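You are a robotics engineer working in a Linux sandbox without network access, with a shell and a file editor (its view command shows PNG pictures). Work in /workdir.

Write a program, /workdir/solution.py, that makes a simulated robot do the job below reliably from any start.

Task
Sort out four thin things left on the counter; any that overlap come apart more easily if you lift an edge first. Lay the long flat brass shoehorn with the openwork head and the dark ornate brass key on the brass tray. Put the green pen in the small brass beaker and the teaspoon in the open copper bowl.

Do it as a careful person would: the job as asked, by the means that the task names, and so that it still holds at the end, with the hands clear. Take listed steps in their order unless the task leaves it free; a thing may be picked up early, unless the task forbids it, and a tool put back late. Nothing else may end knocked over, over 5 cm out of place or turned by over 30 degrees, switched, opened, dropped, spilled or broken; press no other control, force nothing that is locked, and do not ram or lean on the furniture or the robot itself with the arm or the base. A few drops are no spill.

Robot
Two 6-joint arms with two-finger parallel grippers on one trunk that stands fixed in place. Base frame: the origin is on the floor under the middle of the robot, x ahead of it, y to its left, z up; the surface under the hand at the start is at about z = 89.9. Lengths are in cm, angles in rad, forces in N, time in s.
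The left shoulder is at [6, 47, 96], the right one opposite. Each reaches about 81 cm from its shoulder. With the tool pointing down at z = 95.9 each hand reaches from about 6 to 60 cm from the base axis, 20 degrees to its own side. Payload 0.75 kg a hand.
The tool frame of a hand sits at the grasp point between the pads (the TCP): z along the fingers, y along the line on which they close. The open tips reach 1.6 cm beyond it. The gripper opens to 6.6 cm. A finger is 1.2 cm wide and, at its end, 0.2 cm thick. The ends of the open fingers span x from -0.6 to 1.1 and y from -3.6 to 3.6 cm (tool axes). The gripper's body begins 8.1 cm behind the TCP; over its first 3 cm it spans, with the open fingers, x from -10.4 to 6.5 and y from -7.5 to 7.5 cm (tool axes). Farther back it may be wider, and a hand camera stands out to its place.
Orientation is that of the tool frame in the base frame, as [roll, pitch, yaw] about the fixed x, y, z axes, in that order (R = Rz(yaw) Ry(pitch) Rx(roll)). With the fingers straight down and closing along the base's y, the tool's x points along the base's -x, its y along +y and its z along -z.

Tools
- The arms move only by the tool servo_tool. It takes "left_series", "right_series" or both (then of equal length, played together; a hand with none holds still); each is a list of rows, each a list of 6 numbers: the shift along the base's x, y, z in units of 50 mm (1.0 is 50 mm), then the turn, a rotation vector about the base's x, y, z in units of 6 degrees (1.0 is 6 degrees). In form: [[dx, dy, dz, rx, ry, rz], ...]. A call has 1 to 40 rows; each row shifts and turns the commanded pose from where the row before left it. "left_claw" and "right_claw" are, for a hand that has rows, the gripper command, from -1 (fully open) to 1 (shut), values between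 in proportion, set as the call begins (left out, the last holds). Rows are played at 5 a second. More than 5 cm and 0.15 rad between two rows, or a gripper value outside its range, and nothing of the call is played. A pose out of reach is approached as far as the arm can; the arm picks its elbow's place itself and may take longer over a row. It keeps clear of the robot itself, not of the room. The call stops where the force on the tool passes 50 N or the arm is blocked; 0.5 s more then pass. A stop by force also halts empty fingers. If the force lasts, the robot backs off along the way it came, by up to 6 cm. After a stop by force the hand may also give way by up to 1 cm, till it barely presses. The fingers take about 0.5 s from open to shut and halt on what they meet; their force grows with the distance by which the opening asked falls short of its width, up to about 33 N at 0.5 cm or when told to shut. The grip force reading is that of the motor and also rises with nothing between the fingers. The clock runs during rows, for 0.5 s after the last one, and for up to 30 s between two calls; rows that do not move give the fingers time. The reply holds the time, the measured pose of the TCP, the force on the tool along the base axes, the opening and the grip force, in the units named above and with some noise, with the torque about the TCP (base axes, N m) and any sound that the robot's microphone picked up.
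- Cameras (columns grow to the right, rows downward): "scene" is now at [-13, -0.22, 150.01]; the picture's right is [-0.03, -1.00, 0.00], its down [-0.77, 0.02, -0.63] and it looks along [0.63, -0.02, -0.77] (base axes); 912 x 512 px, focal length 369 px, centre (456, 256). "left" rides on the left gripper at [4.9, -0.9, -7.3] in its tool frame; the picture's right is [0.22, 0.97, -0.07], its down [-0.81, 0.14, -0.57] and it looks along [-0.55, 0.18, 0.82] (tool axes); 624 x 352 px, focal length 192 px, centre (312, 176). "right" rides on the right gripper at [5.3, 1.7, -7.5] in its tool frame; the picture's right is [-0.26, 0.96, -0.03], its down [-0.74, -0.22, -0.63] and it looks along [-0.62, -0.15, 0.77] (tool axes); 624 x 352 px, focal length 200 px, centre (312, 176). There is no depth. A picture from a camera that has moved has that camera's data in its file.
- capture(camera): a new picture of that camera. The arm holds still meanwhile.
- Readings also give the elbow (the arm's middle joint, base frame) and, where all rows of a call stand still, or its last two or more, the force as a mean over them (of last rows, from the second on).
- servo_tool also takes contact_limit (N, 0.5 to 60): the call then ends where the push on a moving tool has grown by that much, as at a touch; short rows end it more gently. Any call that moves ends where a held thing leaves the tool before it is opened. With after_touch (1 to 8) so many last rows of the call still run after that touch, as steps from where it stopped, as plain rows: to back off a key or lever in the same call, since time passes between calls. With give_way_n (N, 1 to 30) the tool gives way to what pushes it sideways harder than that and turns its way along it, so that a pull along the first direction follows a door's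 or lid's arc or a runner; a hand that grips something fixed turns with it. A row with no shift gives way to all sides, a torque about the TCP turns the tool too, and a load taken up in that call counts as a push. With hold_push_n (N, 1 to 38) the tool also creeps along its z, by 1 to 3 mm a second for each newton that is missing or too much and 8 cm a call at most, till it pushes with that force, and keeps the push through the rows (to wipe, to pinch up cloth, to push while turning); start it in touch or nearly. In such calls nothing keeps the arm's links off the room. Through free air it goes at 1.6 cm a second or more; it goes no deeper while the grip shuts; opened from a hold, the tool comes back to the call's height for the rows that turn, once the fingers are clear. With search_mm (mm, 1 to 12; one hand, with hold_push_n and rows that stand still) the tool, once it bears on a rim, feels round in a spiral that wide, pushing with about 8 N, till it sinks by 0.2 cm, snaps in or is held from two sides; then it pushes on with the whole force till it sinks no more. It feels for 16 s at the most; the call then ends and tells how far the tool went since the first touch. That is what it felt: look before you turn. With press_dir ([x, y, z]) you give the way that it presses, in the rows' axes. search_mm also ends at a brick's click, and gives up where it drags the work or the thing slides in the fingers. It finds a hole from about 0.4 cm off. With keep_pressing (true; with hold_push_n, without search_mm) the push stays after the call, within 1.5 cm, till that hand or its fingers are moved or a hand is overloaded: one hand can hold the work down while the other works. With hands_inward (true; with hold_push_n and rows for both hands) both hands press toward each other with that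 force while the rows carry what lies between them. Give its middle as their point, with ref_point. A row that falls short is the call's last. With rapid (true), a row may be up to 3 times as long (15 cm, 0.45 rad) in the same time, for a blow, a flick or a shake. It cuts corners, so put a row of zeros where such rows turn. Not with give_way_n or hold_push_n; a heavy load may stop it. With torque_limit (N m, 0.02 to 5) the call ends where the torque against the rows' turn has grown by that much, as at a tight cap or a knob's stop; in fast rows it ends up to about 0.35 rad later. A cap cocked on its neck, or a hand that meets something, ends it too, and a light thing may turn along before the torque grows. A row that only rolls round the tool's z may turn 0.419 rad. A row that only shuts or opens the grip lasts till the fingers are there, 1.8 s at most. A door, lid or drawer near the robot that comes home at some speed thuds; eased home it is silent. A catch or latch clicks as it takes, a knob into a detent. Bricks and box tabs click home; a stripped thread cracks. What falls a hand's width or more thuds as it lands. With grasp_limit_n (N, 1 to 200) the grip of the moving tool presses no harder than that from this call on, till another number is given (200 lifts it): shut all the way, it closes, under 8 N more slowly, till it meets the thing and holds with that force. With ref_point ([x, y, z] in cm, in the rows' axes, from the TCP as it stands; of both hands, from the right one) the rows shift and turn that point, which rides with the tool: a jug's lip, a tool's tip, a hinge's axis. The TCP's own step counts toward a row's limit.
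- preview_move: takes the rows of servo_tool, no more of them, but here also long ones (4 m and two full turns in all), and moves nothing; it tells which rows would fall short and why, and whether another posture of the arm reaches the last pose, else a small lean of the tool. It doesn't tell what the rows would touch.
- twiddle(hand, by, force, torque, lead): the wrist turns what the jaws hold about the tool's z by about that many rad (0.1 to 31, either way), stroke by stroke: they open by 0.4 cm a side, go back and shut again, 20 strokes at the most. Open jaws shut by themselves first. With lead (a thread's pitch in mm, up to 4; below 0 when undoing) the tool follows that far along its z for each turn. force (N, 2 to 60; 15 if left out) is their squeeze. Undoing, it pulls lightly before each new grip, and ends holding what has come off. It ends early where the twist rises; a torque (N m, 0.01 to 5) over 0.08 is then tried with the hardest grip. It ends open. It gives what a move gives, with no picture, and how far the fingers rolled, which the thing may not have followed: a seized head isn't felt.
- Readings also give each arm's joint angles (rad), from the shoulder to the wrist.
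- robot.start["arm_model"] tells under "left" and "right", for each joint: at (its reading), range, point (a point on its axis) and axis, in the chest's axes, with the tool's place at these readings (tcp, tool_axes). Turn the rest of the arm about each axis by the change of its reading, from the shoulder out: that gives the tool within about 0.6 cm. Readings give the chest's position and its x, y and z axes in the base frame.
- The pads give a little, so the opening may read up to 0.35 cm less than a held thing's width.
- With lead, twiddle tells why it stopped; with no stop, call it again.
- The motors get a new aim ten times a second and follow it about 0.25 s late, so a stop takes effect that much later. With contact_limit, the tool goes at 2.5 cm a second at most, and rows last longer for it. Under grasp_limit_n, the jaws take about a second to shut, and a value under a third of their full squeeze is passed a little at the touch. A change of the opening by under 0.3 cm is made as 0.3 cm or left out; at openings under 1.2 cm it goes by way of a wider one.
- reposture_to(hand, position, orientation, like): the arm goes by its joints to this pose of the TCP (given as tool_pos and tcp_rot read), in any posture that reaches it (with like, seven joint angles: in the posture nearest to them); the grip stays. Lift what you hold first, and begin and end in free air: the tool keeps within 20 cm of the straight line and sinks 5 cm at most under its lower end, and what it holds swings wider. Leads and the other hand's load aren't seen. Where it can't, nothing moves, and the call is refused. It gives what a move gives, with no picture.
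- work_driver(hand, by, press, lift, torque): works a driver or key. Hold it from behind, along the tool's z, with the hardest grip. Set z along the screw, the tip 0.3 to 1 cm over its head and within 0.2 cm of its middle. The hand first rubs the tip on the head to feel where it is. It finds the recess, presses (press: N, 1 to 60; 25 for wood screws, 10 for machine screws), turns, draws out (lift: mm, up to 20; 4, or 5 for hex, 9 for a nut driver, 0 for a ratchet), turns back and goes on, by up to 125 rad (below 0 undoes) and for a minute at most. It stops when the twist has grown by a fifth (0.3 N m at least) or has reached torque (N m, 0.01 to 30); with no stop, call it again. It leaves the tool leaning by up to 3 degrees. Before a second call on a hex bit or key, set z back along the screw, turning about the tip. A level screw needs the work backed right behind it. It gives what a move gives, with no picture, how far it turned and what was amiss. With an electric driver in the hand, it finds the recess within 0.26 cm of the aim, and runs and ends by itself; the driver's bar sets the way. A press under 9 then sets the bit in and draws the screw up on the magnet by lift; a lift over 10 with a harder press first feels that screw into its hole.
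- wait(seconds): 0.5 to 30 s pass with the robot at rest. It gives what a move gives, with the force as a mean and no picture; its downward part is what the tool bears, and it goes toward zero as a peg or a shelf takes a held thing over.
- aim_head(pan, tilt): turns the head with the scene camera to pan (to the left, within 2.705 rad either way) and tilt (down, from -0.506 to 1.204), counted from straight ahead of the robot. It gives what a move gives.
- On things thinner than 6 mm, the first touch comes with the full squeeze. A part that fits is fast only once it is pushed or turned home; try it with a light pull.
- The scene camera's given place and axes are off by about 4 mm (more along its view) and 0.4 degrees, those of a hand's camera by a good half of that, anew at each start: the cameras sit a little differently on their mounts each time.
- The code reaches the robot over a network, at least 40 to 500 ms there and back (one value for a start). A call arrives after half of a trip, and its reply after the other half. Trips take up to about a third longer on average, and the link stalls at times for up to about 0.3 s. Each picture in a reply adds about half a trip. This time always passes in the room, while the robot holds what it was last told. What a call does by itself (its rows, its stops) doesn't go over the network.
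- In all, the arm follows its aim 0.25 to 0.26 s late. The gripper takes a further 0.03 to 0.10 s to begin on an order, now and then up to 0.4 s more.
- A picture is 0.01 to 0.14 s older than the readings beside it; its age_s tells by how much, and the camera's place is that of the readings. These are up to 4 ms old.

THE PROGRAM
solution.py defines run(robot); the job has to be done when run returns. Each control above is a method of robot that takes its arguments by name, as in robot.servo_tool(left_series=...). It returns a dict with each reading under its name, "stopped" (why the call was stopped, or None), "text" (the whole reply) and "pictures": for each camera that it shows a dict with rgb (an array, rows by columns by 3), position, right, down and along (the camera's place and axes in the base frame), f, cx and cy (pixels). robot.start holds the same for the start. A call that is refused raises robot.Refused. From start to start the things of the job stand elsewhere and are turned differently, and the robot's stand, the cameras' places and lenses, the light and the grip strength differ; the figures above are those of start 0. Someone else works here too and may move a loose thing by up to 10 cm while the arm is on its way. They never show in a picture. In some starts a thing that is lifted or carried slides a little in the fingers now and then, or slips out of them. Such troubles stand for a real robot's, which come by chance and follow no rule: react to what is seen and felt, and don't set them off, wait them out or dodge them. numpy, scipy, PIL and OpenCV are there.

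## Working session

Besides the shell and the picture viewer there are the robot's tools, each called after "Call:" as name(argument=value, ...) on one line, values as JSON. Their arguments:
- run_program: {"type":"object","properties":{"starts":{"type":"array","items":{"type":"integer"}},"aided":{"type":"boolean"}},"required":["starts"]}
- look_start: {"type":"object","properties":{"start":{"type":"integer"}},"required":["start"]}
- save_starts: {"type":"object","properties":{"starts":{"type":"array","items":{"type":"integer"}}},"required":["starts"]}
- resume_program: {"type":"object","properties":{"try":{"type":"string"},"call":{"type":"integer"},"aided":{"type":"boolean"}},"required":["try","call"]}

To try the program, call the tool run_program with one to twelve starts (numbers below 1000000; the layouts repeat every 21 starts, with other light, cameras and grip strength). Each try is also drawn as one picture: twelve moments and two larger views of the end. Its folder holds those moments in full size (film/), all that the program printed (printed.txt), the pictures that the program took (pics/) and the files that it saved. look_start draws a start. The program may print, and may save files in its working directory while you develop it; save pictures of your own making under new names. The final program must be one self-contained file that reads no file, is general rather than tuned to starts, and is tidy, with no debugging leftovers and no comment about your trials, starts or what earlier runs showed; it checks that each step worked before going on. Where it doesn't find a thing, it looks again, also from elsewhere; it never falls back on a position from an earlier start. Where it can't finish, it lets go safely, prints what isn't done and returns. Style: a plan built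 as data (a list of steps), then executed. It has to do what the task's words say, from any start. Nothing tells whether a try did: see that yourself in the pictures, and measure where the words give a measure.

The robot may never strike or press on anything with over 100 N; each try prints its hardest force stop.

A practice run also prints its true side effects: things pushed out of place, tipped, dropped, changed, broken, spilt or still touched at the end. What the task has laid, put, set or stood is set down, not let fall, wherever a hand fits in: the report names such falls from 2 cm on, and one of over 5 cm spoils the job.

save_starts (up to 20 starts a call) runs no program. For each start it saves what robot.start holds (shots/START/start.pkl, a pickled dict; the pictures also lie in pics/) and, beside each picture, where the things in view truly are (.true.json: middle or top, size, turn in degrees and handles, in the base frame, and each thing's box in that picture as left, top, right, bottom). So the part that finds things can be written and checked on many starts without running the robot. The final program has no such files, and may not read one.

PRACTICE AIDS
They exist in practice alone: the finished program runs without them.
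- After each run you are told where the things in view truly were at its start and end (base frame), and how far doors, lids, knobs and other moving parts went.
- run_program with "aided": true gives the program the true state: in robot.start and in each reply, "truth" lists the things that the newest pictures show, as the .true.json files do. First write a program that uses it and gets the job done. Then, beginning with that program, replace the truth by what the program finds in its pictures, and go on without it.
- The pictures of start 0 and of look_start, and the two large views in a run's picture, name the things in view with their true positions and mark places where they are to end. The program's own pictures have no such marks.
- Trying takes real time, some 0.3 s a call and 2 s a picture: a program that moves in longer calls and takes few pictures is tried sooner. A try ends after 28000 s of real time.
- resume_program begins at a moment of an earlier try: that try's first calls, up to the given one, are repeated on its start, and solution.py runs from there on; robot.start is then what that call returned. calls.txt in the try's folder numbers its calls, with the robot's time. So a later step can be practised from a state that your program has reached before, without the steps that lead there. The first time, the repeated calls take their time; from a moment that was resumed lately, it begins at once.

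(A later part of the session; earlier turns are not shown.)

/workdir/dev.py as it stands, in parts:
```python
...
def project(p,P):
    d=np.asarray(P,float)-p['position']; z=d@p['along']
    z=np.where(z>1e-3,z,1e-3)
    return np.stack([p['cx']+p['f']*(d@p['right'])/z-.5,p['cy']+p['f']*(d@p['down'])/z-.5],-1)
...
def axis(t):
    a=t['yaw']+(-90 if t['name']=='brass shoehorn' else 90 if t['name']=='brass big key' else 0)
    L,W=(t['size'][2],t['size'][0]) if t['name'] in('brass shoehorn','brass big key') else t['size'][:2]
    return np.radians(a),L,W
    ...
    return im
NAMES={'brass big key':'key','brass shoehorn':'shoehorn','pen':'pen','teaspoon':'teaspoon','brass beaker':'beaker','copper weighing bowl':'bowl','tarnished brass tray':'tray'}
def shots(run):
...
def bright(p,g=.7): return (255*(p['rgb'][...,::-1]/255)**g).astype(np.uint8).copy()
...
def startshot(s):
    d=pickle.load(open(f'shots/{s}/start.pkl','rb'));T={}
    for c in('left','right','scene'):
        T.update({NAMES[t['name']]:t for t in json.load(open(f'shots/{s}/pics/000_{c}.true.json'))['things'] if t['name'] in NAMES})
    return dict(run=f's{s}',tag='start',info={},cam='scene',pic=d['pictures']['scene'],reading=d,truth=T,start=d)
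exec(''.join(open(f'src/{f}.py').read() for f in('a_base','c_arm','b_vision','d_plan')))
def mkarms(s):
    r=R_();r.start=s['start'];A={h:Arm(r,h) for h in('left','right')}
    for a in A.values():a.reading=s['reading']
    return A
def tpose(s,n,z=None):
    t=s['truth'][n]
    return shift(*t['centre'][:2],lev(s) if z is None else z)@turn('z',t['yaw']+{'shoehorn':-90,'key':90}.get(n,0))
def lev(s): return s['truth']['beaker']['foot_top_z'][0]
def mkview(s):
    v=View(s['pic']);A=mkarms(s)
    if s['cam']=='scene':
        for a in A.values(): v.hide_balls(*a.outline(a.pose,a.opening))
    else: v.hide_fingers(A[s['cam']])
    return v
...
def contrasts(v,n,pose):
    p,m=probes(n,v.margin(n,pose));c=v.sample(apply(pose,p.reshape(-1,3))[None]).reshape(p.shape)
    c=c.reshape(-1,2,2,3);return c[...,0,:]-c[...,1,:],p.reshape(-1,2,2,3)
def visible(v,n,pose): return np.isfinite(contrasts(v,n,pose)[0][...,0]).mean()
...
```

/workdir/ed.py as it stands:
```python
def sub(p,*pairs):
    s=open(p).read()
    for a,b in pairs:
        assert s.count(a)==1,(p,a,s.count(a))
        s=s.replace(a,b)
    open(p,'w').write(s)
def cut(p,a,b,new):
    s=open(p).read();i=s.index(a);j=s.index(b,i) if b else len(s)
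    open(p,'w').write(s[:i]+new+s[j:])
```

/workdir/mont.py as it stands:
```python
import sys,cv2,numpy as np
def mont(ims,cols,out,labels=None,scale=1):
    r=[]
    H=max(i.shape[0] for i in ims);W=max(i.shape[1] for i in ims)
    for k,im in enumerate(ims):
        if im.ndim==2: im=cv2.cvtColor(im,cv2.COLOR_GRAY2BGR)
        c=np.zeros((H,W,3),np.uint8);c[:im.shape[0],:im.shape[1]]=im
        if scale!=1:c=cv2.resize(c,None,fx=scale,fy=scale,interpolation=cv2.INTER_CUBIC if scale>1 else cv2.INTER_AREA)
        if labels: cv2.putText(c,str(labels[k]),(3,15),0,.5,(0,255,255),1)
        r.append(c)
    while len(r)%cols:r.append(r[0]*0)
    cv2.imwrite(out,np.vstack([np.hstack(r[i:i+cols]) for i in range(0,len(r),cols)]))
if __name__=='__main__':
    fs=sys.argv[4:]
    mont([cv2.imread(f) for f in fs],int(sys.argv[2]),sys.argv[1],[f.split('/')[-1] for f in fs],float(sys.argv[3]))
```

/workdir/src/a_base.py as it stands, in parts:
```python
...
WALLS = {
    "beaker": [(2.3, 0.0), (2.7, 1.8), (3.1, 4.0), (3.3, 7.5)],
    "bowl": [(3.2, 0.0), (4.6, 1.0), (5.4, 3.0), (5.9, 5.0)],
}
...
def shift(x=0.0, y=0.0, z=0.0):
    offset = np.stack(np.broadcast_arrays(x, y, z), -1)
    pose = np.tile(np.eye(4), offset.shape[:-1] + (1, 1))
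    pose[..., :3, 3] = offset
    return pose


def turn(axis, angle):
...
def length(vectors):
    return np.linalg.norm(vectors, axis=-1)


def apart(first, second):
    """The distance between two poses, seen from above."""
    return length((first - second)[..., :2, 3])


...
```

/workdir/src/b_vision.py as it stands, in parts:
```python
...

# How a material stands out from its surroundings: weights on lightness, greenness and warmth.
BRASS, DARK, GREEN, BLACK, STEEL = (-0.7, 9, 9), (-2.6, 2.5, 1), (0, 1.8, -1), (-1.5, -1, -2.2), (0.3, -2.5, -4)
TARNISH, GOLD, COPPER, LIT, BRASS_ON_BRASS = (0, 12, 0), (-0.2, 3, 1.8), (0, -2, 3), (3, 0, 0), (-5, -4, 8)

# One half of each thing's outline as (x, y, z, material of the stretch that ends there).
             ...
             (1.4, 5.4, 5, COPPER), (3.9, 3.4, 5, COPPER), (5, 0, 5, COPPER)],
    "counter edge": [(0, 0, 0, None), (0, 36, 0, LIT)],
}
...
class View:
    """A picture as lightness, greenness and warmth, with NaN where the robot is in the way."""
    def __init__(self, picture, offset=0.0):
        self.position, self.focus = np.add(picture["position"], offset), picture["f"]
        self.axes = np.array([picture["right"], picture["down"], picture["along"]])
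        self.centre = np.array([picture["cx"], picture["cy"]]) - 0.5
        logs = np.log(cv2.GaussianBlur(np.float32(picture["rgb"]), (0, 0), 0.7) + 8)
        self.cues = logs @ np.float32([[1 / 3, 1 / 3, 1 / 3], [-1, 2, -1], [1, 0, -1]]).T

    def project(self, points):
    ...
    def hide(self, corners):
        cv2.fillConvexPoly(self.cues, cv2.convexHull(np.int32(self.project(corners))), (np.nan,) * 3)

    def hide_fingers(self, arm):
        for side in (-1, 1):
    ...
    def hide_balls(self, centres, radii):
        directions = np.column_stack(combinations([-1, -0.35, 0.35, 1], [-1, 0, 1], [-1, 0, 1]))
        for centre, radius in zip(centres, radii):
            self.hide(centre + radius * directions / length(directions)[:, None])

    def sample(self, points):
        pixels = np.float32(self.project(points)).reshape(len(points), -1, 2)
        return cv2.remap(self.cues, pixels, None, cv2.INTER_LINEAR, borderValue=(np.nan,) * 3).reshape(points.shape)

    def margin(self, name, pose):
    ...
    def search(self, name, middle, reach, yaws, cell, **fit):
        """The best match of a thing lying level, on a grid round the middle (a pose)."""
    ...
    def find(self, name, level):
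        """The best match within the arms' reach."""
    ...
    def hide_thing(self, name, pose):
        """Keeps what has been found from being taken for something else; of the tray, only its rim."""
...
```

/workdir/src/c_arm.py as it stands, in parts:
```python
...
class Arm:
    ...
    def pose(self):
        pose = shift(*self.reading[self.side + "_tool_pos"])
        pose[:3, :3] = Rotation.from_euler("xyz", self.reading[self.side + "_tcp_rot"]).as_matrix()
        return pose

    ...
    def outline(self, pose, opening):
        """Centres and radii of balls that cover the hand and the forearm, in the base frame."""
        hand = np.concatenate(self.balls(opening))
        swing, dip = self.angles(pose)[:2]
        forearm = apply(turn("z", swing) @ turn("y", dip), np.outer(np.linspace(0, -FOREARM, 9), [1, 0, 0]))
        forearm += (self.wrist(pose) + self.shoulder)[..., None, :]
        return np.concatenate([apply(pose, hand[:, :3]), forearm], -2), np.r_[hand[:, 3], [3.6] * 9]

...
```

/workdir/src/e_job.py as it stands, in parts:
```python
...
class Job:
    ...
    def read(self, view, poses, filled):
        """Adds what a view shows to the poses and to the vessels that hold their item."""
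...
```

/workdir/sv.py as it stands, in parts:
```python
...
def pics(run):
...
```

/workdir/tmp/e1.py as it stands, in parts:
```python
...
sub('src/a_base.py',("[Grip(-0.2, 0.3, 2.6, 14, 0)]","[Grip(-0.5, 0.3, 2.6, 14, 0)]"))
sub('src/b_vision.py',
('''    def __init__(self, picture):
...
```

View /workdir/tmp/z.png

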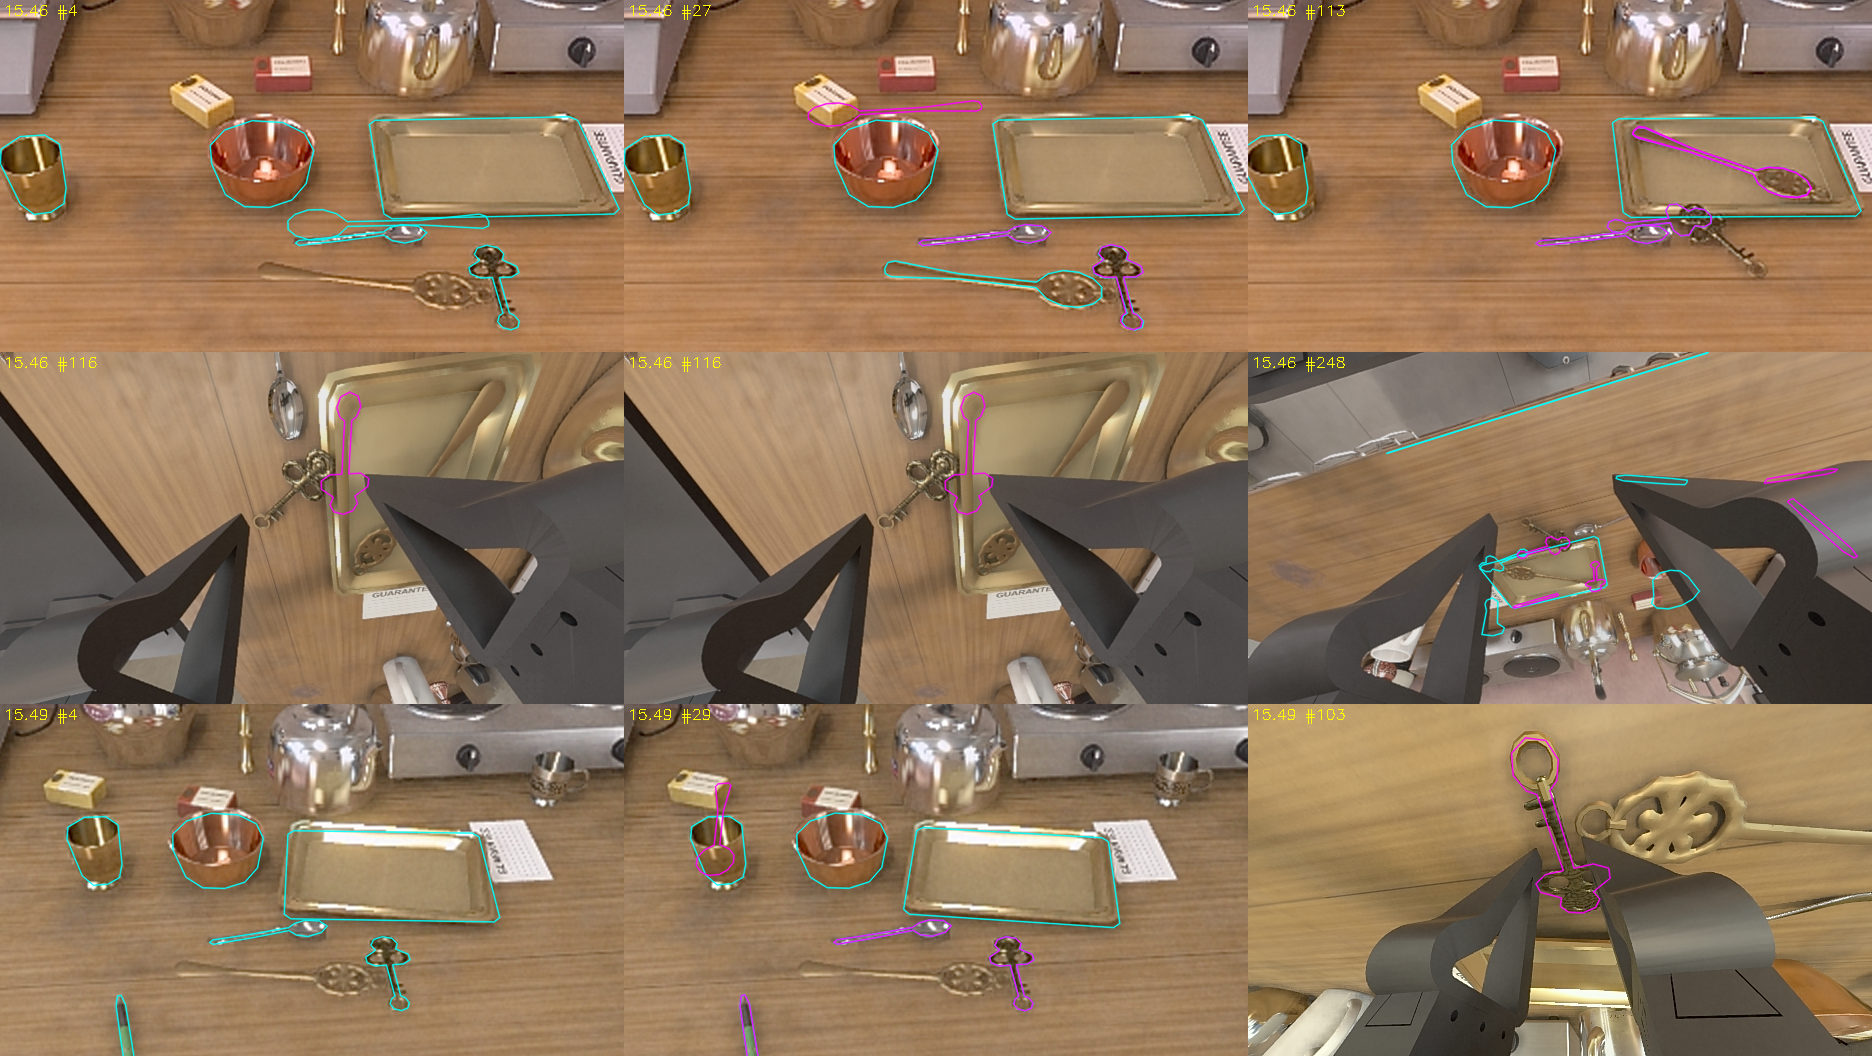

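```bash
cd /workdir && cat > mkset.py <<'EOF'
"""cache the survey pictures of aided runs, one per distinct arrangement"""
from sv import *
import os
for a in sys.argv[1:]:
    for d in sorted(glob.glob('runs/%03d_*'%int(a))):
        run=a+'.'+d.split('start')[1];out=[];seen=set()
        for n,s in pics(run).items():
            if s['cam']!='scene' or len(s['truth'])<7 or not s['state']: continue
            if any(apart(A.pose,A.rest)>5 for A in mkarms(s).values()): continue
            key=(s['state']['level']==90,)+tuple(np.round(np.array([t['centre'] for _,t in sorted(s['truth'].items())]).ravel()))
            if key in seen: continue
            seen.add(key)
            s['start']={k:(v if k!='pictures' else {c:{a:b for a,b in p.items() if a!='rgb'} for c,p in v.items()}) for k,v in s['start'].items()}
            s['reading']={k:v for k,v in s['reading'].items() if k!='pictures'};out.append(s)
        os.makedirs('tmp/set',exist_ok=True);pickle.dump(out,open('tmp/set/%s.pkl'%run,'wb'))
EOF
python3 mkset.py 9 10 12 13 14 15; ls tmp/set | wc -l; du -sh tmp/set; df -h /workdir | tail -1
cat > t21.py <<'EOF'
from dev import *
import time
for f in sorted(glob.glob('tmp/set/*.pkl')):
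    S=pickle.load(open(f,'rb'));s=S[1];v=mkview(s);line='%6s'%s['run']
    for n in ('shoehorn','key','teaspoon','tray'):
        m=v.search(n,tpose(s,n),(2,2),np.arange(-4,4.1,1),.15)
        line+=' %s %.2f'%(n[:2],m.score)
        if n=='shoehorn':
            c,p=contrasts(v,n,m.pose);line+=' c%s sd%s'%((100*np.nanmean(c,(0,1))).round(1),(100*np.nanstd(c,(0,1))).round(1))
    print(line)
s=[s for s in pickle.load(open('tmp/set/15.46.pkl','rb')) if s['n']==113][0];v=mkview(s);print(s['truth']['key'])
print(v.search('key',tpose(s,'key'),(2,2),np.arange(-14,14.1,1),.15).score);v.hide_thing('tray',v.find('tray',lev(s)).pose);print(v.search('key',tpose(s,'key'),(2,2),np.arange(-14,14.1,1),.15).score)
EOF
python3 t21.py
```

```text
38
348M	tmp/set
/dev/vda        252G  4.6G   77G   6% /
 10.11 sh 0.67 c[-18.8  10.3  12.7] sd[12.6  3.9  6.1] ke 0.52 te 0.61 tr 0.70
 10.12 sh 0.73 c[-20.4  13.6  17.2] sd[11.8  3.9  7.8] ke 0.57 te 0.59 tr 0.62
  10.5 sh 0.72 c[-20.8  14.6  14.8] sd[12.3  3.9  7.5] ke 0.57 te 0.46 tr 0.64
  10.7 sh 0.69 c[-16.9  11.8  12.9] sd[13.9  3.3  7.2] ke 0.60 te 0.61 tr 0.66
  10.8 sh 0.68 c[-19.1   9.3  10.4] sd[11.   3.2  4.7] ke 0.61 te 0.37 tr 0.73
  10.9 sh 0.59 c[-15.3   8.4   7.1] sd[12.5  3.7  4.2] ke 0.54 te 0.37 tr 0.68
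 12.10 sh 0.50 c[-14.5   5.8   7.5] sd[12.4  2.8  5.3] ke 0.50 te 0.54 tr 0.72
 12.13 sh 0.49 c[-16.2   6.5   9.5] sd[14.7  4.3  7.4] ke 0.47 te 0.61 tr 0.51
 12.14 sh 0.58 c[-20.9   9.5  10.1] sd[12.7  3.5  8.3] ke 0.65 te 0.61 tr 0.71
  12.3 sh 0.58 c[-17.1   9.6  10.6] sd[15.2  4.1  8.6] ke 0.50 te 0.66 tr 0.48
  12.4 sh 0.70 c[-19.6  14.1  14.6] sd[11.7  4.4  7.2] ke 0.52 te 0.52 tr 0.71
  12.5 sh 0.72 c[-21.1  14.1  14.8] sd[12.6  3.9  7.3] ke 0.58 te 0.47 tr 0.62
  12.6 sh 0.61 c[-15.2   9.8   8.4] sd[11.3  3.7  6.5] ke 0.61 te 0.60 tr 0.66
  12.9 sh 0.62 c[-16.    8.4   7.9] sd[12.8  3.3  4.2] ke 0.58 te 0.37 tr 0.68
 13.15 sh 0.70 c[-19.7  13.2  15.4] sd[14.6  3.8  8.3] ke 0.61 te 0.61 tr 0.69
 13.16 sh 0.62 c[-18.9   7.9   8.7] sd[11.4  2.7  5.5] ke 0.52 te 0.40 tr 0.65
 13.17 sh 0.62 c[-19.9   8.9   8.3] sd[13.3  4.1  6.2] ke 0.61 te 0.56 tr 0.70
 13.18 sh 0.55 c[-20.2   7.6  11.6] sd[15.4  3.9  9.7] ke 0.57 te 0.60 tr 0.40
 13.19 sh 0.69 c[-24.1  11.3  12.8] sd[13.3  3.2  7.3] ke 0.62 te 0.45 tr 0.71
 13.21 sh 0.71 c[-20.3  12.1  18.2] sd[10.9  4.3  7.8] ke 0.62 te 0.59 tr 0.72
 13.22 sh 0.59 c[-18.   10.2  11.4] sd[12.3  5.1  8.2] ke 0.51 te 0.68 tr 0.49
 13.29 sh 0.71 c[-19.2  13.1  13.6] sd[11.3  3.6  5.4] ke 0.58 te 0.47 tr 0.73
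 14.18 sh 0.55 c[-20.2   7.5  11.4] sd[14.9  3.6  9. ] ke 0.61 te 0.55 tr 0.38
 14.22 sh 0.58 c[-17.7  10.5  11.2] sd[12.1  4.8  7.8] ke 0.54 te 0.67 tr 0.50
 14.25 sh 0.66 c[-19.1  10.3   9.3] sd[11.5  3.3  5.4] ke 0.52 te 0.60 tr 0.70
 14.40 sh 0.69 c[-18.9  11.3  14.1] sd[13.   4.   6.5] ke 0.52 te 0.42 tr 0.74
 15.25 sh 0.66 c[-19.4  10.6   9.5] sd[12.4  3.2  6. ] ke 0.49 te 0.61 tr 0.70
 15.42 sh 0.39 c[-14.    5.7   8. ] sd[12.7  3.9  8.1] ke 0.38 te 0.61 tr 0.46
 15.44 sh 0.71 c[-18.5  14.6  12.5] sd[12.4  4.9  5.9] ke 0.61 te 0.57 tr 0.65
 15.45 sh 0.72 c[-17.3  15.6  14.3] sd[9.9 4.5 6.1] ke 0.57 te 0.56 tr 0.67
 15.46 sh 0.49 c[-22.4   6.9  10.6] sd[14.1  3.7  9.8] ke 0.42 te 0.69 tr 0.50
 15.47 sh 0.70 c[-17.7  13.   12.8] sd[11.4  3.8  6.4] ke 0.55 te 0.62 tr 0.60
 15.49 sh 0.25 c[-15.4   3.9   5.6] sd[15.9  2.8  7. ] ke 0.52 te 0.56 tr 0.31
 15.50 sh 0.49 c[-16.9   4.6   7.5] sd[11.   2.2  4.4] ke 0.56 te 0.53 tr 0.48
 15.53 sh 0.73 c[-20.8  16.9  16.5] sd[14.2  4.4  7.5] ke 0.57 te 0.67 tr 0.68
 15.54 sh 0.73 c[-18.8  17.6  15. ] sd[10.9  4.7  6.6] ke 0.56 te 0.65 tr 0.73
   9.1 sh 0.50 c[-13.6   7.4   7.7] sd[11.9  3.4  6.3] ke 0.54 te 0.53 tr 0.67
   9.2 sh 0.66 c[-17.5  11.5  10.3] sd[9.5 3.8 5.7] ke 0.62 te 0.66 tr 0.63
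{'name': 'brass big key', 'centre': [48.6, -18.5, 91.3], 'size': [5.1, 0.6, 11.6], 'yaw': -51.0, 'tilt': 97, 'foot_top_z': [90.1, 92.5]}
0.29974028
0.13219567
```

Call:
save_starts(starts=[1008,1009,1010,1011,1012,1013,1014,1015,1016,1017,1018,1019,1020,1021,1022,1023,1024,1025,1026,1027])

```text
shots/1008: start.pkl, pics/000_scene.true.json, pics/000_right.true.json, pics/000_left.true.json
shots/1009: start.pkl, pics/000_scene.true.json, pics/000_right.true.json, pics/000_left.true.json
shots/1010: start.pkl, pics/000_scene.true.json, pics/000_right.true.json, pics/000_left.true.json
shots/1011: start.pkl, pics/000_scene.true.json, pics/000_right.true.json, pics/000_left.true.json
shots/1012: start.pkl, pics/000_scene.true.json, pics/000_right.true.json, pics/000_left.true.json
shots/1013: start.pkl, pics/000_scene.true.json, pics/000_right.true.json, pics/000_left.true.json
shots/1014: start.pkl, pics/000_scene.true.json, pics/000_right.true.json, pics/000_left.true.json
shots/1015: start.pkl, pics/000_scene.true.json, pics/000_right.true.json, pics/000_left.true.json
shots/1016: start.pkl, pics/000_scene.true.json, pics/000_right.true.json, pics/000_left.true.json
shots/1017: start.pkl, pics/000_scene.true.json, pics/000_right.true.json, pics/000_left.true.json
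shots/1018: start.pkl, pics/000_scene.true.json, pics/000_right.true.json, pics/000_left.true.json
shots/1019: start.pkl, pics/000_scene.true.json, pics/000_right.true.json, pics/000_left.true.json
shots/1020: start.pkl, pics/000_scene.true.json, pics/000_right.true.json, pics/000_left.true.json
shots/1021: start.pkl, pics/000_scene.true.json, pics/000_right.true.json, pics/000_left.true.json
shots/1022: start.pkl, pics/000_scene.true.json, pics/000_right.true.json, pics/000_left.true.json
shots/1023: start.pkl, pics/000_scene.true.json, pics/000_right.true.json, pics/000_left.true.json
shots/1024: start.pkl, pics/000_scene.true.json, pics/000_right.true.json, pics/000_left.true.json
shots/1025: start.pkl, pics/000_scene.true.json, pics/000_right.true.json, pics/000_left.true.json
shots/1026: start.pkl, pics/000_scene.true.json, pics/000_right.true.json, pics/000_left.true.json
shots/1027: start.pkl, pics/000_scene.true.json, pics/000_right.true.json, pics/000_left.true.json
```

```bash
cd /workdir && cat > t22.py <<'EOF'
from dev import *
import os
out=[]
for st in sorted(map(int,os.listdir('shots'))):
    s=startshot(st)
    if len(s['truth'])<7: continue
    v=mkview(s);n='shoehorn';vis=visible(v,n,tpose(s,n))
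    m=v.search(n,tpose(s,n),(1.5,1.5),np.arange(-3,3.1,1),.15);c,p=contrasts(v,n,m.pose)
    out.append('%d:%d%% %.2f g%.0f'%(st,100*vis,m.score,100*np.nanmean(c[...,1])))
print(' | '.join(out).replace('0.','.').replace('100% ',''))
EOF
python3 t22.py 2>/dev/null
```

```text
0:.54 g9 | 1:.51 g7 | 2:.71 g13 | 3:.57 g9 | 4:.73 g15 | 5:.72 g14 | 6:.56 g9 | 7:.70 g12 | 8:.68 g9 | 9:.63 g8 | 10:.53 g5 | 11:.70 g11 | 12:.73 g13 | 13:.50 g6 | 14:.62 g10 | 15:.71 g13 | 16:.63 g8 | 17:.60 g9 | 18:.59 g8 | 19:.66 g10 | 21:.71 g12 | 22:.57 g10 | 23:.72 g16 | 24:.30 g7 | 25:.67 g10 | 26:.68 g11 | 27:.65 g7 | 28:.62 g7 | 29:.72 g13 | 30:.50 g6 | 31:.68 g11 | 32:.57 g9 | 33:.67 g10 | 34:.64 g8 | 35:.74 g16 | 36:.64 g8 | 37:.71 g14 | 38:.71 g14 | 39:.60 g9 | 40:.70 g11 | 42:.44 g6 | 43:.60 g9 | 44:.73 g15 | 45:.73 g17 | 46:.57 g6 | 47:.71 g13 | 48:.61 g7 | 49:.41 g4 | 50:.55 g5 | 51:98% .66 g11 | 52:.69 g12 | 53:.72 g16 | 54:.73 g18 | 55:.58 g8 | 56:.68 g12 | 57:.70 g10 | 58:.55 g5 | 59:.54 g8 | 60:.66 g8 | 61:.72 g13 | 1008:.53 g6 | 1009:.67 g8 | 1010:.51 g5 | 1011:.73 g16 | 1012:.65 g7 | 1013:.70 g13 | 1014:.73 g15 | 1015:.73 g16 | 1016:.69 g12 | 1017:.71 g12 | 1018:.65 g10 | 1019:.71 g13 | 1020:.44 g6 | 1021:.73 g14 | 1022:.64 g8 | 1023:.68 g11 | 1024:.57 g6 | 1025:.67 g10 | 1026:.65 g10 | 1027:.71 g11
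```

Call:
save_starts(starts=[105,106,107,108,109,110,111,112,113,114,115,116,117,118,119,120,121,122,123,124])

```text
shots/105: start.pkl, pics/000_scene.true.json, pics/000_right.true.json, pics/000_left.true.json
shots/106: start.pkl, pics/000_scene.true.json, pics/000_right.true.json, pics/000_left.true.json
shots/107: start.pkl, pics/000_scene.true.json, pics/000_right.true.json, pics/000_left.true.json
shots/108: start.pkl, pics/000_scene.true.json, pics/000_right.true.json, pics/000_left.true.json
shots/109: start.pkl, pics/000_scene.true.json, pics/000_right.true.json, pics/000_left.true.json
shots/110: start.pkl, pics/000_scene.true.json, pics/000_right.true.json, pics/000_left.true.json
shots/111: start.pkl, pics/000_scene.true.json, pics/000_right.true.json, pics/000_left.true.json
shots/112: start.pkl, pics/000_scene.true.json, pics/000_right.true.json, pics/000_left.true.json
shots/113: start.pkl, pics/000_scene.true.json, pics/000_right.true.json, pics/000_left.true.json
shots/114: start.pkl, pics/000_scene.true.json, pics/000_right.true.json, pics/000_left.true.json
shots/115: start.pkl, pics/000_scene.true.json, pics/000_right.true.json, pics/000_left.true.json
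shots/116: start.pkl, pics/000_scene.true.json, pics/000_right.true.json, pics/000_left.true.json
shots/117: start.pkl, pics/000_scene.true.json, pics/000_right.true.json, pics/000_left.true.json
shots/118: start.pkl, pics/000_scene.true.json, pics/000_right.true.json, pics/000_left.true.json
shots/119: start.pkl, pics/000_scene.true.json, pics/000_right.true.json, pics/000_left.true.json
shots/120: start.pkl, pics/000_scene.true.json, pics/000_right.true.json, pics/000_left.true.json
shots/121: start.pkl, pics/000_scene.true.json, pics/000_right.true.json, pics/000_left.true.json
shots/122: start.pkl, pics/000_scene.true.json, pics/000_right.true.json, pics/000_left.true.json
shots/123: start.pkl, pics/000_scene.true.json, pics/000_right.true.json, pics/000_left.true.json
shots/124: start.pkl, pics/000_scene.true.json, pics/000_right.true.json, pics/000_left.true.json
```

Call:
save_starts(starts=[126,127,128,129,130,131,132,133,134,135,136,137,138,139,140,141,142,143,144,145])

```text
shots/126: start.pkl, pics/000_scene.true.json, pics/000_right.true.json, pics/000_left.true.json
shots/127: start.pkl, pics/000_scene.true.json, pics/000_right.true.json, pics/000_left.true.json
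shots/128: start.pkl, pics/000_scene.true.json, pics/000_right.true.json, pics/000_left.true.json
shots/129: start.pkl, pics/000_scene.true.json, pics/000_right.true.json, pics/000_left.true.json
shots/130: start.pkl, pics/000_scene.true.json, pics/000_right.true.json, pics/000_left.true.json
shots/131: start.pkl, pics/000_scene.true.json, pics/000_right.true.json, pics/000_left.true.json
shots/132: start.pkl, pics/000_scene.true.json, pics/000_right.true.json, pics/000_left.true.json
shots/133: start.pkl, pics/000_scene.true.json, pics/000_right.true.json, pics/000_left.true.json
shots/134: start.pkl, pics/000_scene.true.json, pics/000_right.true.json, pics/000_left.true.json
shots/135: start.pkl, pics/000_scene.true.json, pics/000_right.true.json, pics/000_left.true.json
shots/136: start.pkl, pics/000_scene.true.json, pics/000_right.true.json, pics/000_left.true.json
shots/137: start.pkl, pics/000_scene.true.json, pics/000_right.true.json, pics/000_left.true.json
shots/138: start.pkl, pics/000_scene.true.json, pics/000_right.true.json, pics/000_left.true.json
shots/139: start.pkl, pics/000_scene.true.json, pics/000_right.true.json, pics/000_left.true.json
shots/140: start.pkl, pics/000_scene.true.json, pics/000_right.true.json, pics/000_left.true.json
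shots/141: start.pkl, pics/000_scene.true.json, pics/000_right.true.json, pics/000_left.true.json
shots/142: start.pkl, pics/000_scene.true.json, pics/000_right.true.json, pics/000_left.true.json
shots/143: start.pkl, pics/000_scene.true.json, pics/000_right.true.json, pics/000_left.true.json
shots/144: start.pkl, pics/000_scene.true.json, pics/000_right.true.json, pics/000_left.true.json
shots/145: start.pkl, pics/000_scene.true.json, pics/000_right.true.json, pics/000_left.true.json
```

Call:
save_starts(starts=[147,148,149,150,151,152,153,154,155,156,157,158,159,160,161,162,163,164,165,166])

```text
shots/147: start.pkl, pics/000_scene.true.json, pics/000_right.true.json, pics/000_left.true.json
shots/148: start.pkl, pics/000_scene.true.json, pics/000_right.true.json, pics/000_left.true.json
shots/149: start.pkl, pics/000_scene.true.json, pics/000_right.true.json, pics/000_left.true.json
shots/150: start.pkl, pics/000_scene.true.json, pics/000_right.true.json, pics/000_left.true.json
shots/151: start.pkl, pics/000_scene.true.json, pics/000_right.true.json, pics/000_left.true.json
shots/152: start.pkl, pics/000_scene.true.json, pics/000_right.true.json, pics/000_left.true.json
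shots/153: start.pkl, pics/000_scene.true.json, pics/000_right.true.json, pics/000_left.true.json
shots/154: start.pkl, pics/000_scene.true.json, pics/000_right.true.json, pics/000_left.true.json
shots/155: start.pkl, pics/000_scene.true.json, pics/000_right.true.json, pics/000_left.true.json
shots/156: start.pkl, pics/000_scene.true.json, pics/000_right.true.json, pics/000_left.true.json
shots/157: start.pkl, pics/000_scene.true.json, pics/000_right.true.json, pics/000_left.true.json
shots/158: start.pkl, pics/000_scene.true.json, pics/000_right.true.json, pics/000_left.true.json
shots/159: start.pkl, pics/000_scene.true.json, pics/000_right.true.json, pics/000_left.true.json
shots/160: start.pkl, pics/000_scene.true.json, pics/000_right.true.json, pics/000_left.true.json
shots/161: start.pkl, pics/000_scene.true.json, pics/000_right.true.json, pics/000_left.true.json
shots/162: start.pkl, pics/000_scene.true.json, pics/000_right.true.json, pics/000_left.true.json
shots/163: start.pkl, pics/000_scene.true.json, pics/000_right.true.json, pics/000_left.true.json
shots/164: start.pkl, pics/000_scene.true.json, pics/000_right.true.json, pics/000_left.true.json
shots/165: start.pkl, pics/000_scene.true.json, pics/000_right.true.json, pics/000_left.true.json
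shots/166: start.pkl, pics/000_scene.true.json, pics/000_right.true.json, pics/000_left.true.json
```

Call:
save_starts(starts=[168,169,170,171,172,173,174,175,176,177,178,179,180,181,182,183,184,185,186,187])

```text
shots/168: start.pkl, pics/000_scene.true.json, pics/000_right.true.json, pics/000_left.true.json
shots/169: start.pkl, pics/000_scene.true.json, pics/000_right.true.json, pics/000_left.true.json
shots/170: start.pkl, pics/000_scene.true.json, pics/000_right.true.json, pics/000_left.true.json
shots/171: start.pkl, pics/000_scene.true.json, pics/000_right.true.json, pics/000_left.true.json
shots/172: start.pkl, pics/000_scene.true.json, pics/000_right.true.json, pics/000_left.true.json
shots/173: start.pkl, pics/000_scene.true.json, pics/000_right.true.json, pics/000_left.true.json
shots/174: start.pkl, pics/000_scene.true.json, pics/000_right.true.json, pics/000_left.true.json
shots/175: start.pkl, pics/000_scene.true.json, pics/000_right.true.json, pics/000_left.true.json
shots/176: start.pkl, pics/000_scene.true.json, pics/000_right.true.json, pics/000_left.true.json
shots/177: start.pkl, pics/000_scene.true.json, pics/000_right.true.json, pics/000_left.true.json
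shots/178: start.pkl, pics/000_scene.true.json, pics/000_right.true.json, pics/000_left.true.json
shots/179: start.pkl, pics/000_scene.true.json, pics/000_right.true.json, pics/000_left.true.json
shots/180: start.pkl, pics/000_scene.true.json, pics/000_right.true.json, pics/000_left.true.json
shots/181: start.pkl, pics/000_scene.true.json, pics/000_right.true.json, pics/000_left.true.json
shots/182: start.pkl, pics/000_scene.true.json, pics/000_right.true.json, pics/000_left.true.json
shots/183: start.pkl, pics/000_scene.true.json, pics/000_right.true.json, pics/000_left.true.json
shots/184: start.pkl, pics/000_scene.true.json, pics/000_right.true.json, pics/000_left.true.json
shots/185: start.pkl, pics/000_scene.true.json, pics/000_right.true.json, pics/000_left.true.json
shots/186: start.pkl, pics/000_scene.true.json, pics/000_right.true.json, pics/000_left.true.json
shots/187: start.pkl, pics/000_scene.true.json, pics/000_right.true.json, pics/000_left.true.json
```

```bash
cd /workdir && cat > t22.py <<'EOF'
from dev import *
import os
R={}
for st in sorted(map(int,os.listdir('shots'))):
    s=startshot(st);v=mkview(s)
    for n in s['truth']:
        p=tpose(s,n)
        if n in WALLS: p=shift(*p[:3,3])@turn('z',np.degrees(np.arctan2(p[1,3],p[0,3]+13)))
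        if visible(v,n,p)<.97: continue
        m=v.search(n,p,(1.5,1.5),np.arange(-3,3.1,1.5),.2)
        R.setdefault(n,[]).append((round(float(m.score),2),st))
for n,r in R.items(): print(n,len(r),'med',np.median([a for a,_ in r]),sorted(r)[:10])
EOF
python3 t22.py 2>/dev/null
```

```text
key 141 med 0.56 [(0.4, 174), (0.41, 144), (0.42, 129), (0.42, 133), (0.42, 156), (0.44, 110), (0.45, 170), (0.47, 175), (0.47, 1009), (0.48, 5)]
teaspoon 139 med 0.57 [(0.27, 155), (0.38, 171), (0.39, 1017), (0.4, 61), (0.41, 8), (0.41, 9), (0.41, 40), (0.42, 147), (0.44, 35), (0.44, 126)]
bowl 77 med 0.59 [(0.45, 8), (0.48, 176), (0.5, 1026), (0.54, 38), (0.54, 39), (0.55, 17), (0.55, 42), (0.55, 113), (0.55, 134), (0.55, 145)]
shoehorn 159 med 0.67 [(0.21, 185), (0.3, 24), (0.41, 49), (0.41, 117), (0.43, 164), (0.44, 42), (0.44, 166), (0.44, 1020), (0.5, 13), (0.5, 30)]
pen 159 med 0.62 [(0.47, 16), (0.48, 107), (0.5, 142), (0.5, 144), (0.5, 149), (0.51, 163), (0.53, 1), (0.53, 23), (0.53, 32), (0.53, 109)]
beaker 53 med 0.66 [(0.4, 176), (0.44, 1025), (0.45, 185), (0.46, 1027), (0.47, 59), (0.48, 173), (0.49, 113), (0.5, 17), (0.5, 50), (0.51, 111)]
tray 10 med 0.69 [(0.42, 133), (0.48, 107), (0.68, 9), (0.68, 157), (0.69, 28), (0.69, 114), (0.69, 154), (0.7, 135), (0.71, 160), (0.72, 127)]
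```

```bash
cd /workdir && cat > t23.py <<'EOF'
from dev import *
def odd(pic,k=41):
    rgb=pic['rgb'];f=lambda x:np.log(np.float32(x)+8)@np.float32([[1/3,1/3,1/3],[-1,2,-1],[1,0,-1]]).T
    d=f(cv2.GaussianBlur(np.float32(rgb),(0,0),.7))-f(cv2.medianBlur(np.ascontiguousarray(rgb),k))
    return d
ims=[];ls=[]
for st in (185,24,49,117,155,174):
    s=startshot(st);v=mkview(s);u,w=np.int32(v.project(tpose(s,'shoehorn')[:3,3]));sl=np.s_[w-75:w+35,u-90:u+120]
    d=odd(s['pic']);bg=d[w+12:w+35,u-150:u+40].reshape(-1,3);bg=bg[length(bg)<np.percentile(length(bg),90)];C=np.cov(bg.T)
    print(st,100*np.sqrt(np.diag(C)),np.corrcoef(bg.T)[[0,0,1],[1,2,2]])
    m=np.sqrt(np.einsum('ijk,kl,ijl->ij',d,np.linalg.inv(C),d))
    g=lambda x:cv2.cvtColor(np.uint8(np.clip(x,0,255)),cv2.COLOR_GRAY2BGR)
    for im in(bright(s['pic']),g(128+400*d[...,1]),g(20*m)): ims.append(cv2.resize(im[sl],None,fx=2.5,fy=2.5,interpolation=cv2.INTER_CUBIC));ls.append(str(st))
mont(ims,3,'tmp/z.png',ls)
EOF
python3 t23.py
```

```text
185 [4.25 2.32 3.23] [-0.11 -0.48  0.63]
24 [4.77 2.55 4.25] [-0.18 -0.47  0.72]
49 [4.48 2.25 3.11] [-0.16 -0.48  0.57]
117 [4.47 2.58 3.44] [-0.09 -0.5   0.47]
155 [3.52 2.04 2.49] [ 0.12 -0.5   0.31]
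174 [4.49 2.75 4.15] [-0.23 -0.35  0.64]
```

View /workdir/tmp/z.png

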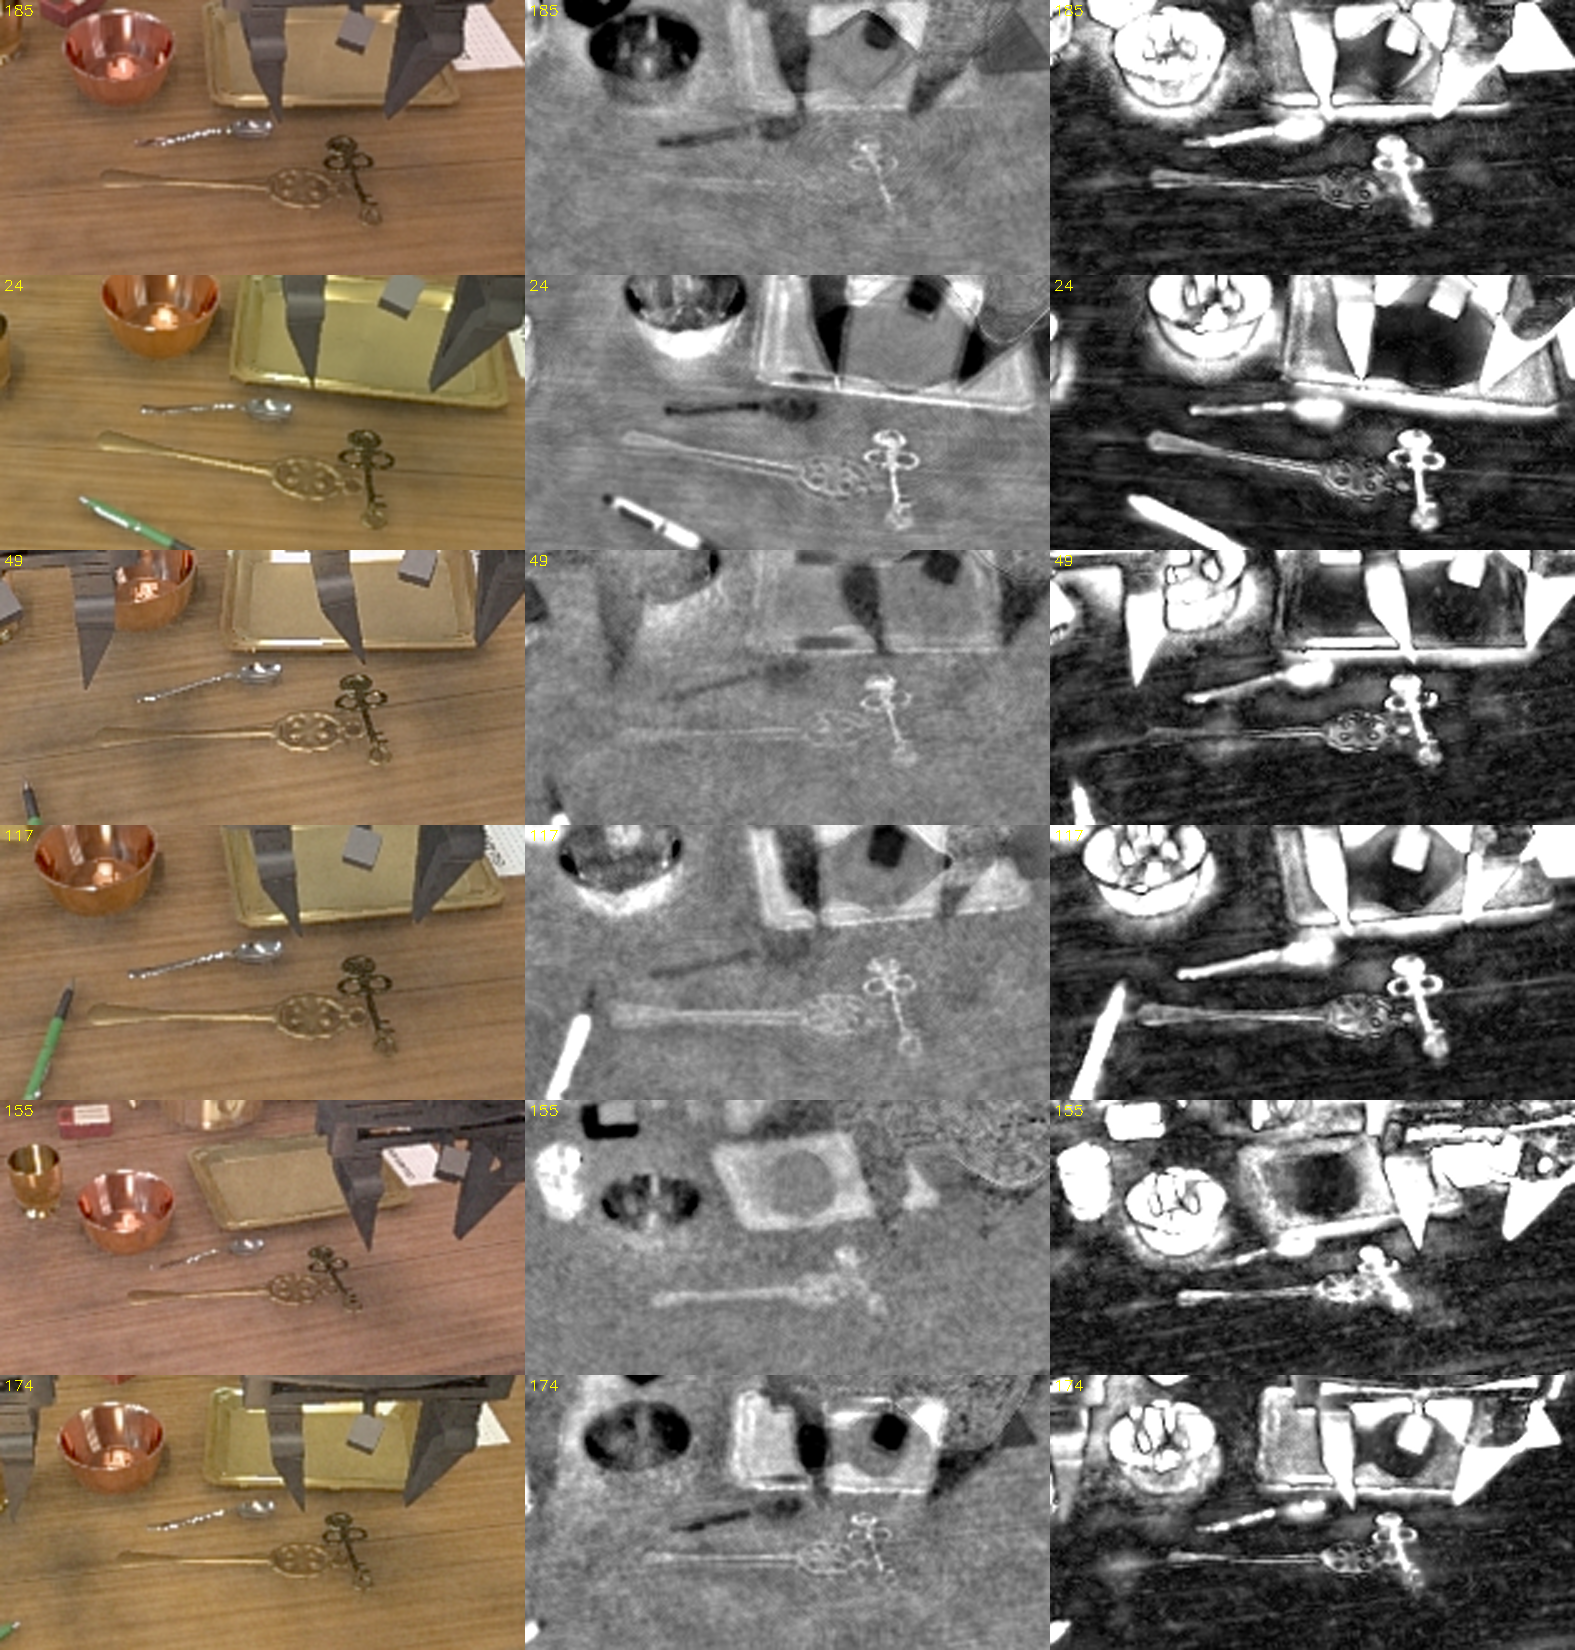

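```bash
cd /workdir && cp -r src src_v15 && cat > tmp/e.py <<'EOF'
from ed import *
sub('src/b_vision.py',('''        self.cues = logs @ np.float32([[1 / 3, 1 / 3, 1 / 3], [-1, 2, -1], [1, 0, -1]]).T
''','''        colours = logs @ np.float32([[1 / 3, 1 / 3, 1 / 3], [-1, 2, -1], [1, 0, -1]]).T
        slope = cv2.GaussianBlur(np.hypot(*np.gradient(colours[..., 0])), (0, 0), 0.7)
        self.cues = np.dstack([colours, np.log(slope + 0.02)])
'''),('(np.nan,) * 3)\n\n    def hide_f','(np.nan,) * 4)\n\n    def hide_f'),
('''        return cv2.remap(self.cues, pixels, None, cv2.INTER_LINEAR, borderValue=(np.nan,) * 3).reshape(points.shape)
''','''        cues = cv2.remap(self.cues, pixels, None, cv2.INTER_LINEAR, borderValue=(np.nan,) * 4)
        return cues.reshape(*points.shape[:-1], 4)
'''),('''greenness and warmth.
BRASS, DARK, GREEN, BLACK, STEEL = (-0.7, 9, 9), (-2.6, 2.5, 1), (0, 1.8, -1), (-1.5, -1, -2.2), (0.3, -2.5, -4)
TARNISH, GOLD, COPPER, LIT, BRASS_ON_BRASS = (0, 12, 0), (-0.2, 3, 1.8), (0, -2, 3), (3, 0, 0), (-5, -4, 8)
''','''greenness, warmth and detail.
BRASS, BRASS_ON_BRASS, DARK = (-0.7, 9, 9, 0), (-5, -4, 8, 0), (-2.6, 2.5, 1, 0)
GREEN, BLACK, STEEL = (0, 1.8, -1, 0), (-1.5, -1, -2.2, 0), (0.3, -2.5, -4, 0)
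TARNISH, GOLD, COPPER, LIT = (0, 12, 0, 0), (-0.2, 3, 1.8, 0), (0, -2, 3, 0), (3, 0, 0, 0)
'''))
EOF
PYTHONPATH=. python3 tmp/e.py
cat > ev.py <<'EOF'
"""true score against best false score.  ev.run(name, cases, variants)"""
import types,os,sys,time,warnings,pickle,glob,numpy as np
os.environ['OMP_NUM_THREADS']='1'
import dev,cv2
from dev import startshot,tpose,lev,shift,turn,mkarms
from multiprocessing import Pool
warnings.simplefilter('ignore');cv2.setNumThreads(1)
def module(subs):
    t=''.join(open(f'src/{f}.py').read() for f in('a_base','c_arm','b_vision','d_plan'))
    for a,b in subs: assert a in t,a;t=t.replace(a,b)
    S=types.ModuleType('S');exec(t,S.__dict__);return S
def case(c):
    if isinstance(c,int): return startshot(c)
    r,i=c.split('#') if '#' in c else (c,'i1');S=pickle.load(open(f'tmp/set/{r}.pkl','rb'))
    return S[int(i[1:])] if i[0]=='i' else [s for s in S if s['n']==int(i)][0]
def tp(s,n):
    p=tpose(s,n)
    return shift(*p[:3,3])@turn('z',np.degrees(np.arctan2(p[1,3],p[0,3]+13))) if n in dev.WALLS else p
def view(S,s):
    v=S.View(s['pic'])
    for a in mkarms(s).values(): c,r=a.outline(a.pose,a.opening);v.hide_balls(c,r+1.3)
    return v
def one(a):
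    n,c,subs,mask=a;S=module(subs);s=case(c);v=view(S,s)
    near=lambda m:v.search(m,tp(s,m),(1.6,1.6),np.arange(-3,3.1,1.5),.2)
    if n in S.ITEMS and mask:
        v.hide_thing('counter edge',v.find('counter edge',lev(s)).pose)
        for m in mask:
            if m in s['truth']: v.hide_thing(m,tp(s,m))
    t=near(n);v.hide_thing(n,t.pose@np.diag([1.1,1.5,1,1]) if n in S.ITEMS else t.pose)
    f=v.find(n,lev(s));return t.score,f.score,*f.pose[:2,3]
def run(n,cases,variants,mask=('tray','bowl','beaker'),where=False):
    with Pool(2) as P:
        for subs in variants:
            t=time.time();R=np.array(P.map(one,[(n,c,subs,mask) for c in cases]))
            print(n,[b for _,b in subs],'%.0fs'%(time.time()-t),'min true %.2f max false %.2f min margin %.2f'%(R[:,0].min(),R[:,1].max(),(R[:,0]-R[:,1]).min()))
            i=np.argsort(R[:,0]-R[:,1])[:8];print('    ',' '.join('%s:%.0f/%.0f'%(cases[k],*100*R[k,:2])+('@%.0f,%.0f'%tuple(R[k,2:]) if where else '') for k in i))
EOF
cat > tmp/x.py <<'EOF'
import ev
C=[185,24,49,117,164,166,'15.49','15.46','15.42','15.50','13.18','12.3']
B='(-0.7, 9, 9, 0)';M='1.7 * length'
ev.run('shoehorn',C,[[]]+[[(B,b),(M,m+' * length')] for b in('(0, 0, 0, 1.5)','(-0.7, 5, 5, 1)','(-0.7, 3, 3, 1.2)') for m in('2.3','3')],where=True)
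EOF
PYTHONPATH=. python3 tmp/x.py
```

```text
Traceback (most recent call last):
  File "/workdir/tmp/x.py", line 1, in <module>
    import ev
  File "/workdir/ev.py", line 4, in <module>
    import dev,cv2
  File "/workdir/dev.py", line 1, in <module>
    import numpy as np,cv2,pickle,json,glob
ModuleNotFoundError: No module named 'cv2'
```

```bash
cd /workdir && echo $PYTHONPATH; cp tmp/x.py x.py; python3 x.py
```

```text
"""
Traceback (most recent call last):
  File "/workdir/ev.py", line 27, in one
    v.hide_thing('counter edge',v.find('counter edge',lev(s)).pose)
                                ~~~~~~^^^^^^^^^^^^^^^^^^^^^^^
  File "<string>", line 422, in find
  File "<string>", line 402, in search
  File "<string>", line 311, in best
  File "<string>", line 402, in <genexpr>
  File "<string>", line 414, in refine
  File "<string>", line 378, in scores
ValueError: cannot reshape array of size 148800 into shape (300,newaxis,4,3)
"""

The above exception was the direct cause of the following exception:

Traceback (most recent call last):
  File "/workdir/x.py", line 4, in <module>
    ev.run('shoehorn',C,[[]]+[[(B,b),(M,m+' * length')] for b in('(0, 0, 0, 1.5)','(-0.7, 5, 5, 1)','(-0.7, 3, 3, 1.2)') for m in('2.3','3')],where=True)
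    ~~~~~~^^^^^^^^^^^^^^^^^^^^^^^^^^^^^^^^^^^^^^^^^^^^^^^^^^^^^^^^^^^^^^^^^^^^^^^^^^^^^^^^^^^^^^^^^^^^^^^^^^^^^^^^^^^^^^^^^^^^^^^^^^^^^^^^^^^^^^^^^^^^^^^
  File "/workdir/ev.py", line 35, in run
    t=time.time();R=np.array(P.map(one,[(n,c,subs,mask) for c in cases]))
                             ~~~~~^^^^^^^^^^^^^^^^^^^^^^^^^^^^^^^^^^^^^^
ValueError: cannot reshape array of size 148800 into shape (300,newaxis,4,3)
```

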